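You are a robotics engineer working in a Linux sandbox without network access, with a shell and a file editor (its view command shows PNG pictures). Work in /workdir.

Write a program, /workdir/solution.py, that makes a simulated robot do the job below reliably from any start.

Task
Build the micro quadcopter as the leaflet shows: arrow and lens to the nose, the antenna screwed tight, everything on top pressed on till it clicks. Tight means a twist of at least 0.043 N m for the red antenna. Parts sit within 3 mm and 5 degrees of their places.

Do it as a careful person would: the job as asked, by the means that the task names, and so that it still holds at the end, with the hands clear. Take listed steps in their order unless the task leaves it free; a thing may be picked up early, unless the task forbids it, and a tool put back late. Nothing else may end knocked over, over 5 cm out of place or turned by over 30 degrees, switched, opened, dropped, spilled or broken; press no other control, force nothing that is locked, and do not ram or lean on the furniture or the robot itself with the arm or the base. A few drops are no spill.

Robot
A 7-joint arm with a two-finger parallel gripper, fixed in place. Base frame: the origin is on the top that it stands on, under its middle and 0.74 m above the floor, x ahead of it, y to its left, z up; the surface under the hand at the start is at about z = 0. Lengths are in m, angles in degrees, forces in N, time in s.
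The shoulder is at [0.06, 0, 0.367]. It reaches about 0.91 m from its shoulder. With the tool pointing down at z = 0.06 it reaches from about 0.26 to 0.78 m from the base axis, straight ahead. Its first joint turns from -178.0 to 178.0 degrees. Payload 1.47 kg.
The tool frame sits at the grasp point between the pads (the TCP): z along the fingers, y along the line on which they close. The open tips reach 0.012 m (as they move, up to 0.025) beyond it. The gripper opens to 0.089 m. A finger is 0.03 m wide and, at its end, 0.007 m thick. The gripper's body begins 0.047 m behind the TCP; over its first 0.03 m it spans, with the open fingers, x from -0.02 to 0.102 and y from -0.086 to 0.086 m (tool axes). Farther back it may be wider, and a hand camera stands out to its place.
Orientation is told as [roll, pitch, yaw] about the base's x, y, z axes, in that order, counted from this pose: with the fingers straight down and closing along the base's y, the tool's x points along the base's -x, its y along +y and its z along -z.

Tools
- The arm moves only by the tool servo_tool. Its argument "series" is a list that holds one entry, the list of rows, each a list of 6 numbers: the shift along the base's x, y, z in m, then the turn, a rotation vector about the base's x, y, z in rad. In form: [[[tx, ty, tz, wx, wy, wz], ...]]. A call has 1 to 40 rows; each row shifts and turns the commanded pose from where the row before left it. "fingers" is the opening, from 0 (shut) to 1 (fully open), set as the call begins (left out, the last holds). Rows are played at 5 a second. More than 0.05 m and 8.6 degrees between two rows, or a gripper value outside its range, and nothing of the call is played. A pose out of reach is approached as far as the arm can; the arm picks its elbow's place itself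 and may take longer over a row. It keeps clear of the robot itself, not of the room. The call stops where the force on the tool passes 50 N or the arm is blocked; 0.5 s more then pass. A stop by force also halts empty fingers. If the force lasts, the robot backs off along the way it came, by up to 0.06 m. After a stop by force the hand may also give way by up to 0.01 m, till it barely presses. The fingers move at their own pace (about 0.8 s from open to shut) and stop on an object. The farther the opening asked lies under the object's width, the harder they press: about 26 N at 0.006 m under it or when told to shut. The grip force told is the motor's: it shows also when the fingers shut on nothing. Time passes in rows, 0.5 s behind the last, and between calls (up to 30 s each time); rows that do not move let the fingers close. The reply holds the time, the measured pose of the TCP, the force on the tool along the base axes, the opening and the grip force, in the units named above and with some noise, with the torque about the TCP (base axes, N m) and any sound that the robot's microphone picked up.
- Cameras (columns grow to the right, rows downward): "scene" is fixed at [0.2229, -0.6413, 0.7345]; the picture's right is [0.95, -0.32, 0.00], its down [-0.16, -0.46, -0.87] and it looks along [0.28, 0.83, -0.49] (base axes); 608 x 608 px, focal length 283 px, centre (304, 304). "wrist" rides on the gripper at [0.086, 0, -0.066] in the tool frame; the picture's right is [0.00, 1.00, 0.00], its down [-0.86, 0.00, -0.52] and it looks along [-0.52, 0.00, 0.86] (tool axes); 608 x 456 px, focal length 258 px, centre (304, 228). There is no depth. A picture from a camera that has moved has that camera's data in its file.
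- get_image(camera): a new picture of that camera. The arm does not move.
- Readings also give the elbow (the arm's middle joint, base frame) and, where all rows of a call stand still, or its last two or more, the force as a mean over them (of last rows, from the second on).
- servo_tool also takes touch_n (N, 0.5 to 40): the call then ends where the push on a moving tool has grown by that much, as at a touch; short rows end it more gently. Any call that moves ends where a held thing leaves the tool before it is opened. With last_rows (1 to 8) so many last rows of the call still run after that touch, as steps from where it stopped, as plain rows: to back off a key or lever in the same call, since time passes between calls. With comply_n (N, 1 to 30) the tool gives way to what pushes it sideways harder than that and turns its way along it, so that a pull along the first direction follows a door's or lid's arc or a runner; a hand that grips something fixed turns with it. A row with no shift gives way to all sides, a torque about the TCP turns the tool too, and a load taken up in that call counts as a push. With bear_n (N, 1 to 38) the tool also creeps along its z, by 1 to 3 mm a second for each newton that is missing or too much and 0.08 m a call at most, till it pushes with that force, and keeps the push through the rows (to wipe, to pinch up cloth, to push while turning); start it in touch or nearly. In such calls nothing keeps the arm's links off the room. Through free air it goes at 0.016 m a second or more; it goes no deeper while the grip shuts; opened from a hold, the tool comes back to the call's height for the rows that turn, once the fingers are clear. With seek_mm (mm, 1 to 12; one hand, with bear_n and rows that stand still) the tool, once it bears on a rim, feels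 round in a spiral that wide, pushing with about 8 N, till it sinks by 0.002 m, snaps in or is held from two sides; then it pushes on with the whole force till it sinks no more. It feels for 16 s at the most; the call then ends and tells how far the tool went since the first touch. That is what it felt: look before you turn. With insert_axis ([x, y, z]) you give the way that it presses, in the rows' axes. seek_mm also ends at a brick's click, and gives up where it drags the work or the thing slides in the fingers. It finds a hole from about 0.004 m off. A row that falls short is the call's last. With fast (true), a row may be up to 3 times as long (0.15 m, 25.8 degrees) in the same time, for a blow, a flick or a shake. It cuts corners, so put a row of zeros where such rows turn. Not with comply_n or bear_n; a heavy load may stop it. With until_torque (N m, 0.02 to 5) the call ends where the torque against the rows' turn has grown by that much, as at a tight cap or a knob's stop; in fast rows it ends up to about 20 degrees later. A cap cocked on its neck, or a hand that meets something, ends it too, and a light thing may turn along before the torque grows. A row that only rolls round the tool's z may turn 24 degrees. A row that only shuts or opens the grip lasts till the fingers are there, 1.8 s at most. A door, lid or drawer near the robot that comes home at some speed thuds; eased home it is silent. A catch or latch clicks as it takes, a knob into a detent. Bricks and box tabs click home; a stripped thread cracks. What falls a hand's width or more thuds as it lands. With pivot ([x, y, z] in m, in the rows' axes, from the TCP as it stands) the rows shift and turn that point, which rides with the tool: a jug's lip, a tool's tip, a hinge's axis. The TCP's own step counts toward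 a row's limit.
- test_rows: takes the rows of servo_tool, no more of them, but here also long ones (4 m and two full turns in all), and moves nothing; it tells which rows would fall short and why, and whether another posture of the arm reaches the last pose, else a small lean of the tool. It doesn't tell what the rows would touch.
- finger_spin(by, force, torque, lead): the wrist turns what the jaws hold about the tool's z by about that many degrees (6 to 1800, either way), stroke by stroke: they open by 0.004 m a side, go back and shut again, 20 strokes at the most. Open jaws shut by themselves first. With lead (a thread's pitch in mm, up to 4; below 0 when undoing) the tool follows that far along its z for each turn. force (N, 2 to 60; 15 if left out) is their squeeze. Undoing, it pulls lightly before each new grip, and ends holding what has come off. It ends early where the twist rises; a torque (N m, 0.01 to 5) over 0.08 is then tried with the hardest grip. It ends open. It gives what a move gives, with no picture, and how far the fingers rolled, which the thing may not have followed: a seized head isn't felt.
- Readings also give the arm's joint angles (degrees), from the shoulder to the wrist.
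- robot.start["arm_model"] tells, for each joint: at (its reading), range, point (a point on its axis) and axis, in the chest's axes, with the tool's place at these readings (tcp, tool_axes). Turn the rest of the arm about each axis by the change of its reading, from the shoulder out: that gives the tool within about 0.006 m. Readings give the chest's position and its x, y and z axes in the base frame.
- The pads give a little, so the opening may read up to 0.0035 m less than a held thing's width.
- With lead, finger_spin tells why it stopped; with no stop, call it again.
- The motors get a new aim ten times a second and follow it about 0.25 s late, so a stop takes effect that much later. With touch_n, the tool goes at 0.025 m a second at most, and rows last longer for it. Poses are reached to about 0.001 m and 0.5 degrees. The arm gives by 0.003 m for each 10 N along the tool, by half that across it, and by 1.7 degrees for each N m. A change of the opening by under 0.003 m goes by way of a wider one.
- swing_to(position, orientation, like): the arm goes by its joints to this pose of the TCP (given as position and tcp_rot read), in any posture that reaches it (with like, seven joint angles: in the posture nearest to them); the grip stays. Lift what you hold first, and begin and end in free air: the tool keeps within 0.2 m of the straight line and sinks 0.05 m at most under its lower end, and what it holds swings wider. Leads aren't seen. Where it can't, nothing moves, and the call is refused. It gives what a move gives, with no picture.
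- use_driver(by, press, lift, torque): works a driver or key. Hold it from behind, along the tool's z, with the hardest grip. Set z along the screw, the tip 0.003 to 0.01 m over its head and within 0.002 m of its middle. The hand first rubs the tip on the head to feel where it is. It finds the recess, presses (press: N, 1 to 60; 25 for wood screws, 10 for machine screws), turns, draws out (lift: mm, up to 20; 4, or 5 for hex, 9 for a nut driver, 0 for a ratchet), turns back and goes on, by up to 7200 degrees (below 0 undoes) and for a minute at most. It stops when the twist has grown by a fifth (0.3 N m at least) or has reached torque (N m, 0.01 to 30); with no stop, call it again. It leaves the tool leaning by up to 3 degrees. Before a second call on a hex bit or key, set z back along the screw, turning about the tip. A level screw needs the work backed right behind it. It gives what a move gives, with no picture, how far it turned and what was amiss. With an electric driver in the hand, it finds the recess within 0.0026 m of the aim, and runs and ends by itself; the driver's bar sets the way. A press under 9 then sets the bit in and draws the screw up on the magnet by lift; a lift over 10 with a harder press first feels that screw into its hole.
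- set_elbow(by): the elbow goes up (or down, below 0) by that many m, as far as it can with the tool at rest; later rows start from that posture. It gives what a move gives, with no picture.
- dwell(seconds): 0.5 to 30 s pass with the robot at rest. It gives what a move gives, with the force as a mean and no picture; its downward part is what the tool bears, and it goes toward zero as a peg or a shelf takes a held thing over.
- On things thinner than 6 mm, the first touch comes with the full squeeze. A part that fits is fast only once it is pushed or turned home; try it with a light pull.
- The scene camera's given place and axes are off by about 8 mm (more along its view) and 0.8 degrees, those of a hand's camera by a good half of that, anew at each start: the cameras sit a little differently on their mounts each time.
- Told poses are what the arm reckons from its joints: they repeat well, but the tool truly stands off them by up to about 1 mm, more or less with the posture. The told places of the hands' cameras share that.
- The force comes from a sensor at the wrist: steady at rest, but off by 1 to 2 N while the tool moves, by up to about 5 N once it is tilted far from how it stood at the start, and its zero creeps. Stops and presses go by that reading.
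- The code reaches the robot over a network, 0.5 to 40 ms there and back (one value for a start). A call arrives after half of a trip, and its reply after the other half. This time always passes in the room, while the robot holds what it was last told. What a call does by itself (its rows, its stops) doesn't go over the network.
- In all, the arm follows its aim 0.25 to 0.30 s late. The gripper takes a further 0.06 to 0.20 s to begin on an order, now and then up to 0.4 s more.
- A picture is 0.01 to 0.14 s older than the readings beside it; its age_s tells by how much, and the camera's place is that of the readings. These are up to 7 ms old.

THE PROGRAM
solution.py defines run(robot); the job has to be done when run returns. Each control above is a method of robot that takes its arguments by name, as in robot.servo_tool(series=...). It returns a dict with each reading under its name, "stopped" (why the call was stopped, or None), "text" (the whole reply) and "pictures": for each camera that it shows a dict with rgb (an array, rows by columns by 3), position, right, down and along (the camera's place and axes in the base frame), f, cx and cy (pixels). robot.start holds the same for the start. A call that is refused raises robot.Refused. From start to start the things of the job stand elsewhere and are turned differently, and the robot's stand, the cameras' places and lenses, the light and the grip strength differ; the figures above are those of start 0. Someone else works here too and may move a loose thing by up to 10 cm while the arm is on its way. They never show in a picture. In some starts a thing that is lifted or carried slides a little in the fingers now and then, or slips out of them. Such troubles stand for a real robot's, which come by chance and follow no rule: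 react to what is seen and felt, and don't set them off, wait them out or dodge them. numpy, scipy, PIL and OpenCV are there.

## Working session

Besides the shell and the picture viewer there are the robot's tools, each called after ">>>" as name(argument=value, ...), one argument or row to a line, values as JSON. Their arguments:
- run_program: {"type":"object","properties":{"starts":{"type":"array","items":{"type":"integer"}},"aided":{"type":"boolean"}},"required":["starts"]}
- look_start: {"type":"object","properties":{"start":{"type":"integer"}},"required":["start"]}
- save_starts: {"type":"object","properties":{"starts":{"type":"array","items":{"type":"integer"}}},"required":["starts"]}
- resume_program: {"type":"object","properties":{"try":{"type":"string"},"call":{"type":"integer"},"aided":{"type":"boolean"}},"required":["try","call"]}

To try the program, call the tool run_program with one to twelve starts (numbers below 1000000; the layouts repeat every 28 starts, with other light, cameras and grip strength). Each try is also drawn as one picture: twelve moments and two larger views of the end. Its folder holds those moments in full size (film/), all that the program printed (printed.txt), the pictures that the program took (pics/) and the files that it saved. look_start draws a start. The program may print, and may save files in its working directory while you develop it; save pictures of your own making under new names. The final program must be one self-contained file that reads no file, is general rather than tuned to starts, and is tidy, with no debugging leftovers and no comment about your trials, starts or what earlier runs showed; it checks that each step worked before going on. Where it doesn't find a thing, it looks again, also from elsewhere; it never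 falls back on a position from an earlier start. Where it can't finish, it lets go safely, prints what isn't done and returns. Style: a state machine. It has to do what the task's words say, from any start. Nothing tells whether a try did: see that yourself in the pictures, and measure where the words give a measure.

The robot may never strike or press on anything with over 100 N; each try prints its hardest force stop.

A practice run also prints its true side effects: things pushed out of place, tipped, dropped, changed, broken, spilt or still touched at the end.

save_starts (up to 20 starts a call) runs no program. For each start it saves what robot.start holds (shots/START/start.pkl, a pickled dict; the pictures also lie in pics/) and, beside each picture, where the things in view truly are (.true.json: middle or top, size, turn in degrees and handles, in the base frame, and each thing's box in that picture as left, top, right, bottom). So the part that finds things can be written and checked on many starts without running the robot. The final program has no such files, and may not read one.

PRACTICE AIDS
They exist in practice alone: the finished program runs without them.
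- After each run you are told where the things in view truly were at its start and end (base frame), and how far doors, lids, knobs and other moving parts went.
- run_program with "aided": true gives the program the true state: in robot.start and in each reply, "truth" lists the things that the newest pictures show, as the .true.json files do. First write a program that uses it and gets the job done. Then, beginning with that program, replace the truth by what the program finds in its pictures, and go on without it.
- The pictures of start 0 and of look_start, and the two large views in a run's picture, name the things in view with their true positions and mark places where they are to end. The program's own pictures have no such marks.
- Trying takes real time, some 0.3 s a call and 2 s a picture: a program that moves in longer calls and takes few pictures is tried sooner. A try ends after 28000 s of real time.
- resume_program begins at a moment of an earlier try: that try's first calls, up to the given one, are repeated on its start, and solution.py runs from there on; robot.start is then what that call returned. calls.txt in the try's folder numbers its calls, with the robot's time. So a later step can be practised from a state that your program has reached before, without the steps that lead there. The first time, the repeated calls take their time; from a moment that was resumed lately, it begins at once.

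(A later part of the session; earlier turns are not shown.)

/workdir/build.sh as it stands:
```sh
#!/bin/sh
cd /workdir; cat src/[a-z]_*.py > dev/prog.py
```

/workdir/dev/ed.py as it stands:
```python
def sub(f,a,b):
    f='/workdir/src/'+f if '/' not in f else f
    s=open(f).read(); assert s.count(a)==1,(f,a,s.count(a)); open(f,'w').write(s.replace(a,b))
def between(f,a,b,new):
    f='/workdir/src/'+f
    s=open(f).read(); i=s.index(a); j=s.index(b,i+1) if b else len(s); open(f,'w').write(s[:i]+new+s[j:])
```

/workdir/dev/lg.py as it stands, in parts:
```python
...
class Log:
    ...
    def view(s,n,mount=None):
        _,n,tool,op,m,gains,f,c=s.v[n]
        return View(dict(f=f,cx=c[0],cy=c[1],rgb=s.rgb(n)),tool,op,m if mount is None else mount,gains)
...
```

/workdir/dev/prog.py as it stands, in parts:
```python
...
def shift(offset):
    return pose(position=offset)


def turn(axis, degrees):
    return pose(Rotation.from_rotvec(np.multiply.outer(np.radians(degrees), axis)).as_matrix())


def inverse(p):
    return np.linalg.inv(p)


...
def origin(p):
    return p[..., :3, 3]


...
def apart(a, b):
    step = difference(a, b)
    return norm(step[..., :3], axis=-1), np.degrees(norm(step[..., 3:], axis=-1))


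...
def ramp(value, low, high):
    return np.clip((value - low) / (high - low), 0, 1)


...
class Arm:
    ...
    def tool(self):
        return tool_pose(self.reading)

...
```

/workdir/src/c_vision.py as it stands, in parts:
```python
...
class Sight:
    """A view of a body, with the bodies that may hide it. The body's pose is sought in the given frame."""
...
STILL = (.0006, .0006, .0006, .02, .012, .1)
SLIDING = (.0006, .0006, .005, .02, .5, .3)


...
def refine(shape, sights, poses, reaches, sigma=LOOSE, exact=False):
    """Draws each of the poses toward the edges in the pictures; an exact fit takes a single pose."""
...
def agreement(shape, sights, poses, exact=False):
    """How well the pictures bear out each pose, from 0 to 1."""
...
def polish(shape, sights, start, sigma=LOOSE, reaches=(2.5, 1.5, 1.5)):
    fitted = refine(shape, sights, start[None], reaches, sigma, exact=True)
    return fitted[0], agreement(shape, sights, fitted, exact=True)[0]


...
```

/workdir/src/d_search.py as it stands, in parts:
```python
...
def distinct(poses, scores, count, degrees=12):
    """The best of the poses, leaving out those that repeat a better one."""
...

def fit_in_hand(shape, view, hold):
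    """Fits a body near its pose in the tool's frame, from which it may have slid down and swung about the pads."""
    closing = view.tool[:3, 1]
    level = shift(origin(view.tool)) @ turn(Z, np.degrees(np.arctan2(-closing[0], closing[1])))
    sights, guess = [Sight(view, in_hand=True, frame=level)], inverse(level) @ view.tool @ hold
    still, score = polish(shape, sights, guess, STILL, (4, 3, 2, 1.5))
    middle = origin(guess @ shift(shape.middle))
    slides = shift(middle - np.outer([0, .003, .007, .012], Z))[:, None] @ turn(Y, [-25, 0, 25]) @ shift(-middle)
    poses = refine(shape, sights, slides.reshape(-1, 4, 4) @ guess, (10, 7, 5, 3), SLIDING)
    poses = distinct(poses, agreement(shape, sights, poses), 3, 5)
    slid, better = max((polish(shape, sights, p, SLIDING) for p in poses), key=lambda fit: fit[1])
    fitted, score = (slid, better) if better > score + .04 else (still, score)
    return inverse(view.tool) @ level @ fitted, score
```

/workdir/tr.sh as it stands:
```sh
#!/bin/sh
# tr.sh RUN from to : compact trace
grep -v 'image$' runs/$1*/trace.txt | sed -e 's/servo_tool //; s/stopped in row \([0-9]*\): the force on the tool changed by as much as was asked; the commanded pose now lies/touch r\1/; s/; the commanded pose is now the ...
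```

View /workdir/tmp/m.png

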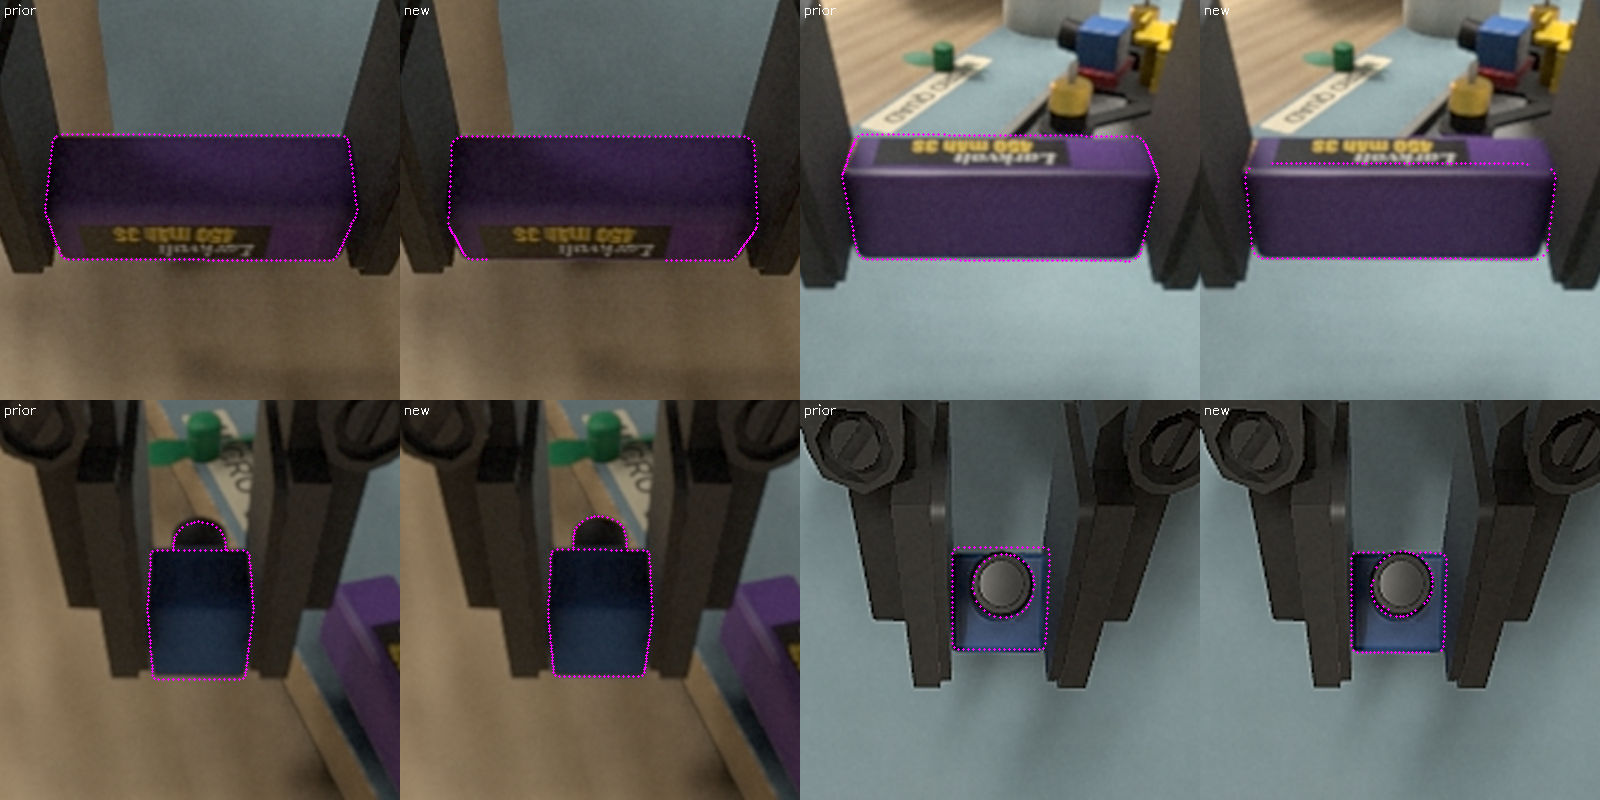

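```bash
cd /workdir && python - <<'EOF'
import sys; sys.path.insert(0,'dev')
from ed import *
sub('c_vision.py',"""SLIDING = (.0006, .0006, .005, .02, .5, .3)
""","""SLIDING = (.0006, .0006, .005, .02, .012, .1)
SWINGING = (.0006, .0006, .005, .02, .5, .3)
""")
between('d_search.py','def fit_in_hand',None,'''def fit_in_hand(shape, view, hold):
    """Fits a held body, which may have slid down and swung about the pads. Returns its hold and a score."""
    closing = view.tool[:3, 1]
    level = shift(origin(view.tool)) @ turn(Z, np.degrees(np.arctan2(-closing[0], closing[1])))
    sights, guess = [Sight(view, in_hand=True, frame=level)], inverse(level) @ view.tool @ hold
    middle = shift(shape.middle)
    pivot = origin(guess @ middle)
    fits = [polish(shape, sights, guess, STILL, (4, 3, 2, 1.5))]
    for sigma, swings in ((SLIDING, [0]), (SWINGING, [-25, 0, 25])):
        moves = shift(pivot - np.outer([0, .003, .007, .012], Z))[:, None] @ turn(Y, swings) @ shift(-pivot)
        poses = refine(shape, sights, moves.reshape(-1, 4, 4) @ guess, (10, 7, 5, 3), sigma)
        fits += [polish(shape, sights, p, sigma) for p in distinct(poses, agreement(shape, sights, poses), 2, 5)]

    def merit(fit):
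        moved, turned = apart(guess @ middle, fit[0] @ middle)
        return fit[1] - .04 * ramp(moved, .001, .002) - .14 * ramp(turned, 1, 10)

    fitted, score = max(fits, key=merit)
    return inverse(view.tool) @ level @ fitted, score
''')
EOF
./build.sh; python tmp/a2.py
```

```text
1 225 duct [-0.28  0.19 -1.06  0.51 -0.14  0.54] 0.4 0.23
1 325 green propeller [-1.06  0.01  0.42  0.06  0.06 -0.29] 0.41 0.05
6 277 duct [ 0.53 -0.05 -0.48 -0.14 -0.24  0.58] 0.39 0.19
6 325 orange propeller [-0.69  0.01 -0.57  0.02  0.12  0.18] 0.39 0.04
6 386 green propeller [-0.36  0.09 -0.29  0.19 -0.07 -0.29] 0.41 0.04
8 178 battery [-4.7   0.18  4.26  0.12  1.38 -0.21] 0.71 0.04
8 181 battery [-2.76  0.82  1.78  0.36 -1.3   0.02] 0.67 0.05
8 184 battery [-2.55  0.81  1.58  0.71 -1.57  0.31] 0.66 0.05
8 302 battery [-0.18  0.22  0.02  0.51 13.89  0.35] 0.77 0.05
8 305 battery [-0.23  0.25  0.14  0.93 13.96  0.27] 0.61 0.04
8 624 orange propeller [-0.23  0.11 -1.04  0.37 -0.07  0.01] 0.4 0.05
10 237 duct [ 1.74 -0.35 -0.91 -0.27 -0.13  0.02] 0.67 0.21
10 346 orange propeller [ 0.39 -0.42  0.16 -0.07 -0.1  -0.27] 0.41 0.06
10 443 orange propeller [ 0.2  -0.28  0.51  0.09 -0.86 -0.27] 0.41 0.05
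13 298 duct [ 0.12  0.02  0.31 -0.12  0.26 -0.2 ] 0.37 0.19
13 390 orange propeller [-0.35 -0.06 -0.11 -0.17 -0.02  0.69] 0.36 0.05
21 99 camera [-1.62  0.4   2.5  -0.01  0.28 -0.22] 0.59 0.03
21 102 camera [-1.76  0.18  2.77 -0.4   0.67 -1.32] 0.68 0.05
21 377 duct [ 0.46  0.3   1.8   0.21 -0.36  0.83] 0.65 0.2
21 380 duct [ 0.56  0.24  1.73  0.08 -0.39  0.87] 0.71 0.21
27 269 duct [ 0.19 -0.07 -0.5  -0.25  0.42 -0.17] 0.37 0.19
27 404 green propeller [-0.26 -0.2   0.45 -0.3  -0.03 -0.01] 0.38 0.06
27 407 green propeller [-0.56 -0.13  0.74 -0.33 -0.13 -0.42] 0.41 0.05
flight controller 16 pitch sd 0.4 lateral p50/p90/max [0.1  0.76 0.89] z [0.14 0.98 2.83] tilt [0.38 7.5  9.09]
camera 22 pitch sd 0.43 lateral p50/p90/max [0.3  0.74 0.89] z [0.62 1.92 2.44] tilt [ 3.51 14.74 14.96]
cover 16 pitch sd 0.42 lateral p50/p90/max [0.16 0.79 1.22] z [0.29 2.67 3.92] tilt [ 0.29 14.54 14.84]
battery 34 pitch sd 3.34 lateral p50/p90/max [0.32 0.97 2.41] z [0.92 2.86 5.38] tilt [ 1.05 14.55 14.79]
antenna 22 pitch sd 0.22 lateral p50/p90/max [0.26 0.58 0.67] z [0.45 1.54 1.86] tilt [0.44 7.56 7.66]
duct 64 pitch sd 0.33 lateral p50/p90/max [0.09 0.42 0.61] z [0.07 0.5  1.38] tilt [0.13 0.39 7.16]
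orange propeller 34 pitch sd 0.43 lateral p50/p90/max [0.2  0.79 1.01] z [0.3  2.57 6.78] tilt [ 0.32  7.84 14.63]
green propeller 28 pitch sd 0.36 lateral p50/p90/max [0.41 0.87 1.16] z [0.66 1.29 1.7 ] tilt [ 0.39  9.92 14.85]
```

```bash
cd /workdir && ./tr.sh 015_start1 142 162 230 | head -40; grep -h "finger_spin" runs/015_start*/trace.txt | sed 's/.*finger_spin *//; s/p=.*STOP/STOP/; s/p=.*//' | cut -c1-200 | sort | uniq -c | sort -rn | head -20
```

```text
runs/015_start1/trace.txt:== seat #142 t=215.4 tries=0 built=4 antenna (530.9,312.7,18.0) tilt 0.0 yaw 78.0 score 0.72
runs/015_start1/trace.txt:  #144 t=217.5 7 p=[0.4259,0.3274,0.1285] rot=[-0.5,-0.4,-134.7] F=[0.1,0.0,0.0] w=0.0177 g=27.3
runs/015_start1/trace.txt:  hold moved 0.25 turned 0.6 score 0.63 part (425.4,327.2,61.1) tilt 0.3 yaw 89.1
runs/015_start1/trace.txt:  frame (425.3,279.3,26.0) tilt 0.0 yaw -0.0
runs/015_start1/trace.txt:  #146 t=218.8 3 {touch_n: 3} p=[0.4258,0.3265,0.118] rot=[-0.5,-0.5,-133.8] F=[-0.1,-0.1,-0.1] w=0.0177 g=27.1
runs/015_start1/trace.txt:  #147 t=221.0 10 {touch_n: 3} p=[0.4261,0.327,0.1123] rot=[-0.5,-0.4,-133.8] F=[-0.2,-0.4,0.4] w=0.0177 g=26.9 STOP touch r9 on the rows line,as far along as the tool got
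runs/015_start1/trace.txt:== screw #147 t=221.0 tries=0 built=4 antenna (530.9,312.7,18.0) tilt 0.0 yaw 78.0 score 0.72
runs/015_start1/trace.txt:  #148 t=229.3 finger_spin  {by: 180,torque: 0.058,lead: 0.7,force: 15} p=[0.4262,0.3267,0.1123] rot=[0.3,0.6,45.9] F=[0.2,0.1,0.0] w=0.0264 g=0.1
runs/015_start1/trace.txt:  #149 t=230.0 1 {touch_n: 3} p=[0.4253,0.3257,0.1125] rot=[-0.1,0.0,45.9] F=[0.0,-0.3,0.0] w=0.0264 g=0.1
runs/015_start1/trace.txt:  #150 t=279.3 finger_spin  {by: 720,torque: 0.058,lead: 0.7,force: 15} p=[0.4258,0.327,0.1127] rot=[0.0,-0.6,45.6] F=[0.0,-0.2,-0.1] w=0.0275 g=0.2
runs/015_start1/trace.txt:  #151 t=280.0 1 {touch_n: 3} p=[0.4253,0.3263,0.1126] rot=[-0.1,0.1,45.6] F=[-0.3,0.0,0.1] w=0.0275 g=0.0
runs/015_start1/trace.txt:  #152 t=325.4 finger_spin  {by: 720,torque: 0.058,lead: 0.7,force: 15} p=[0.425,0.3266,0.1118] rot=[0.9,-0.2,105.6] F=[-0.2,-0.2,-0.2] w=0.0264 g=0.1 STOP the twist at the wrist rose to the torque asked 
runs/015_start1/trace.txt:  #153 t=326.1 1 {touch_n: 3} p=[0.4253,0.326,0.1127] rot=[0.1,-0.1,105.7] F=[0.0,-0.3,-0.1] w=0.0264 g=0.0
runs/015_start1/trace.txt:  #154 t=337.7 finger_spin  {by: 360,torque: 0.058,lead: 0.7,force: 15} p=[0.4256,0.3256,0.1124] rot=[0.1,0.0,101.5] F=[-0.3,-0.4,0.0] w=0.0264 g=0.1 STOP the twist at the wrist rose to the torque asked f
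runs/015_start1/trace.txt:  #155 t=339.2 5 p=[0.4255,0.326,0.1525] rot=[0.1,0.0,101.5] F=[-0.1,-0.7,-0.3] w=0.0264 g=0.0
runs/015_start1/trace.txt:== check #155 t=339.2 tries=0 built=4 antenna (425.3,326.3,42.0) tilt 0.0 yaw -0.0 score 0.72
runs/015_start1/trace.txt:  on_seat True clicked=True score 0.78 off (-0.4,0.1,0.1) tilt 0.2 yaw 0.3
runs/015_start1/trace.txt:== choose #156 t=339.2 tries=0 built=5 
runs/015_start1/trace.txt:== inspect #156 t=339.2 tries=0 built=5 duct (302.6,224.7,18.0) tilt 0.0 yaw -29.1 score 0.69
runs/015_start1/trace.txt:  #158 t=343.9 17 {fingers: 1.0} p=[0.3078,0.2286,0.1093] rot=[0.1,-0.1,-165.0] F=[-0.2,-0.6,-0.2] w=0.0884 g=0.1
runs/015_start1/trace.txt:  #161 t=348.6 20 {fingers: 1.0} p=[0.297,0.2268,0.1095] rot=[0.1,-0.1,-45.1] F=[0.0,-0.3,0.0] w=0.0884 g=0.1
runs/015_start10/trace.txt:  #142 t=212.9 8 {touch_n: 4} p=[0.6636,0.2039,0.0423] rot=[0.0,-10.0,-159.8] F=[-0.1,-0.2,0.3] w=0.0729 g=0.0
runs/015_start10/trace.txt:  #143 t=214.7 1 {fingers: 0.0} p=[0.6639,0.2037,0.043] rot=[0.0,-10.0,-159.8] F=[0.0,-0.1,0.4] w=0.0581 g=28.1
runs/015_start10/trace.txt:  #144 t=216.2 5 p=[0.6628,0.2042,0.0824] rot=[0.0,-10.0,-159.8] F=[0.2,0.1,-0.5] w=0.0581 g=27.3
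runs/015_start10/trace.txt:  hold moved 0.77 turned 1.0 score 0.72 part (643.4,197.5,65.9) tilt 89.8 yaw -96.5
runs/015_start10/trace.txt:== set_down #145 t=216.2 tries=1 built=3 battery (645.4,196.2,26.3) tilt 90.0 yaw -119.3 score 0.71
runs/015_start10/trace.txt:  #147 t=219.8 14 p=[0.6431,0.1956,0.0691] rot=[2.1,64.8,-156.7] F=[-0.1,0.2,-1.5] w=0.0581 g=27.7
runs/015_start10/trace.txt:  hold moved 0.26 turned 0.3 score 0.71 part (653.0,199.5,44.8) tilt 15.2 yaw -158.4
runs/015_start10/trace.txt:  #149 t=221.6 6 {touch_n: 3} p=[0.6426,0.1953,0.0469] rot=[2.1,64.8,-156.7] F=[-0.1,0.1,-1.3] w=0.0581 g=28.4
runs/015_start10/trace.txt:  #150 t=222.9 4 {touch_n: 2} p=[0.6429,0.1955,0.0436] rot=[2.0,64.8,-156.8] F=[-0.3,0.0,-0.6] w=0.0581 g=27.8
runs/015_start10/trace.txt:  #151 t=224.1 1 {fingers: 0.801} p=[0.6428,0.1955,0.0428] rot=[2.0,64.8,-156.8] F=[-0.1,0.1,-1.0] w=0.0709 g=0.1
runs/015_start10/trace.txt:  #152 t=225.5 4 p=[0.6417,0.1969,0.0822] rot=[2.0,64.8,-156.7] F=[-0.2,0.1,-1.2] w=0.0709 g=0.0
runs/015_start10/trace.txt:== inspect #152 t=225.5 tries=2 built=3 battery (652.8,199.4,19.3) tilt 15.2 yaw -158.4 score 0.71
runs/015_start10/trace.txt:  #154 t=228.9 14 {fingers: 1.0} p=[0.655,0.2055,0.1167] rot=[0.0,-0.1,-165.0] F=[0.2,-0.3,0.1] w=0.0888 g=0.0
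runs/015_start10/trace.txt:  #157 t=233.2 18 {fingers: 1.0} p=[0.6211,0.1901,0.1102] rot=[20.2,1.4,-74.9] F=[0.1,0.1,-0.3] w=0.0888 g=0.0
runs/015_start10/trace.txt:  #160 t=240.2 30 {fingers: 1.0} p=[0.6314,0.1926,0.1134] rot=[-19.6,3.9,119.5] F=[0.0,0.0,-0.4] w=0.0888 g=0.1
runs/015_start10/trace.txt:== grip #161 t=240.2 tries=2 built=3 battery (652.9,199.0,18.0) tilt 0.0 yaw -158.6 score 0.67
runs/015_start10/trace.txt:  grip_for 0.1s direct=True w=16.6 open=32.6 lean=0 slant=0 heading=-87 at=[-0.  0. 33.]
runs/015_start10/trace.txt:  #162 t=242.2 1 {fingers: 0.367} p=[0.6313,0.1926,0.1134] rot=[-19.6,3.9,119.6] F=[0.0,0.1,-0.4] w=0.0327 g=0.2
runs/015_start13/trace.txt:  #143 t=217.3 9 {touch_n: 4} p=[0.259,0.1038,0.0849] rot=[0.0,-20.3,-149.1] F=[-0.2,-1.0,-0.5] w=0.0332 g=0.2
      8 {'by': 720, 'torque': 0.058, 'lead': 0.7, 'force': 15} STOP the twist at the wrist rose to the torque asked for
      8 {'by': 720, 'torque': 0.058, 'lead': 0.7, 'force': 15} 
      8 {'by': 360, 'torque': 0.058, 'lead': 0.7, 'force': 15} STOP the twist at the wrist rose to the torque asked for
      8 {'by': 180, 'torque': 0.058, 'lead': 0.7, 'force': 15} 
```

```bash
cd /workdir && cat tmp/t7.py; cat dev/data.py; ls shots | head -50 | tr '\n' ' '
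```

```text
import sys; sys.path.insert(0,'/workdir/dev')
from off import *
cal=pickle.load(open('/workdir/tmp/cal.pkl','rb')); res=pickle.load(open('tmp/fits.pkl','rb')); steps=leaflet_steps()
kinds=list(dict.fromkeys(s.kind for s in steps))
class Fake:
    def __init__(s,start): s.start=start
    def test_rows(s,series): return {}
def put(arm,T):
    arm.reading=dict(arm.reading,position=origin(T),tcp_rot=Rotation.from_matrix((T@FINGERS_DOWN)[:3,:3]).as_euler('xyz',degrees=True))
for f in RUNS:
    if sys.argv[1:] and not any(f.endswith('t%s/log.pkl'%a) for a in sys.argv[1:]): continue
    start,shots,parts,things=load(f); B,m,g=cal[f]; arm=Arm(Fake(start)); room=Room(B); put(arm,shift(origin(B)+.12*Z)@turn(Z,azimuth(origin(B))+180)@FINGERS_DOWN)
    L=[x for x in things if 'leaflet' in x['name']][0]; room.leaflet=shift([*L['centre'][:2],0])@turn(Z,L['yaw'])
    for ff,t,T,s in res:
        if ff==f:
            k=[k for k in kinds if k.name in t['name']][0]; fl=room.laid_flat(k,T)
            room.loose.append(Item(k,T if fl is None else fl))
    print(f[-16:-8]); t00=time.time()
    for step in steps:
        items=[i for i in room.loose if i.kind is step.kind]
        if not items: room.built.append(step); continue
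        item=items[0]; out='%s r%.2f tilt%d:'%(step.kind.name[:6],norm(item.centre-SHOULDER),angle_between(item.pose[:3,2],Z)); t0=time.time(); odd=False
        for n in range(4):
            P=Planner(arm,room,item); v=next(P.viewpoints(item.centre,NEAR,()),None)
            if v is None or not Planner(arm,room).route(v,FULL_OPENING): out+=' NOVIEW'; odd=True
            else: put(arm,v)
            G=P.grip_for(step,[])
            if G is None: out+=' NOGRIP'; odd=True; break
            T=item.pose@G.tool; pad=inverse(G.tool)
            out+=' [w%d+%d lean%d slant%d head%d]'%(G.width*1000,(G.opening-G.width)*1000+.1,lean(T),lean(G.tool),heading(T))
            odd|=lean(T)>25 or not G.direct
            if not Planner(arm,room).route(shift(G.way)@T,G.opening): out+=' NOROUTE'; odd=True
            put(arm,shift(G.way)@T)
            if G.direct:
                seat,way=P.seat_for(step,G.tool,G.width); goal=shift((step.kind.lead+.012)*Z)@B@seat@G.tool
                w=P.route(goal,G.width,inverse(G.tool))
                if not w: out+=' NOCARRY'; odd=True
                put(arm,goal); break
            tool,way=P.rest_for(G.tool,G.width)
            if not P.route(shift(.025*Z)@tool,G.width,inverse(G.tool)): out+=' NOCARRY'
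            put(arm,shift(way)@tool); Q=tool@inverse(G.tool); ups=np.array(item.kind.rests)@Q[:3,:3].T; up=ups[ups[:,2].argmax()]
            out+=' down lean%d tilt%d'%(lean(tool),angle_between(Q[:3,2],Z))
            if item.kind.name[0]=='f' or angle_between(up,Z)>30: up=Q[:3,2]
            c=origin(Q@shift(item.kind.shape.middle)); Q=shift(c)@align(up,Z)@shift(-c)@Q; p=transform(Q,item.kind.shape.corners)
            item.pose=shift(-(p[:,2]-room.ground_height(p)).min()*Z)@Q
        if odd or time.time()-t0>3: print('  ',out,'%.1fs'%(time.time()-t0))
        room.loose.remove(item); room.built.append(step)
    print('   total %.1fs'%(time.time()-t00))
import pickle,glob,numpy as np
RUNS=sorted(glob.glob('/workdir/runs/00[89]_start*/log.pkl'))
def load(f):
    L=pickle.load(open(f,'rb')); start=L[0][1]; things=L[-1][1]
    shots=[(t,r,im['pictures']['wrist']) for t,r,im in L[1:-1]]
    parts={}
    for t,r,p in shots:
        if isinstance(t,tuple): parts.setdefault((t[0],tuple(t[1])),[]).append((r,p))
    tr={(x['name'],tuple(x['centre'])):x for x in things}
    return start,shots,[(tr[k],v) for k,v in parts.items()],things
0 1 10 11 12 13 14 15 16 17 18 19 2 20 21 22 23 24 25 26 27 28 29 3 30 31 32 33 34 35 36 37 38 39 4 5 6 7 8 9 
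```

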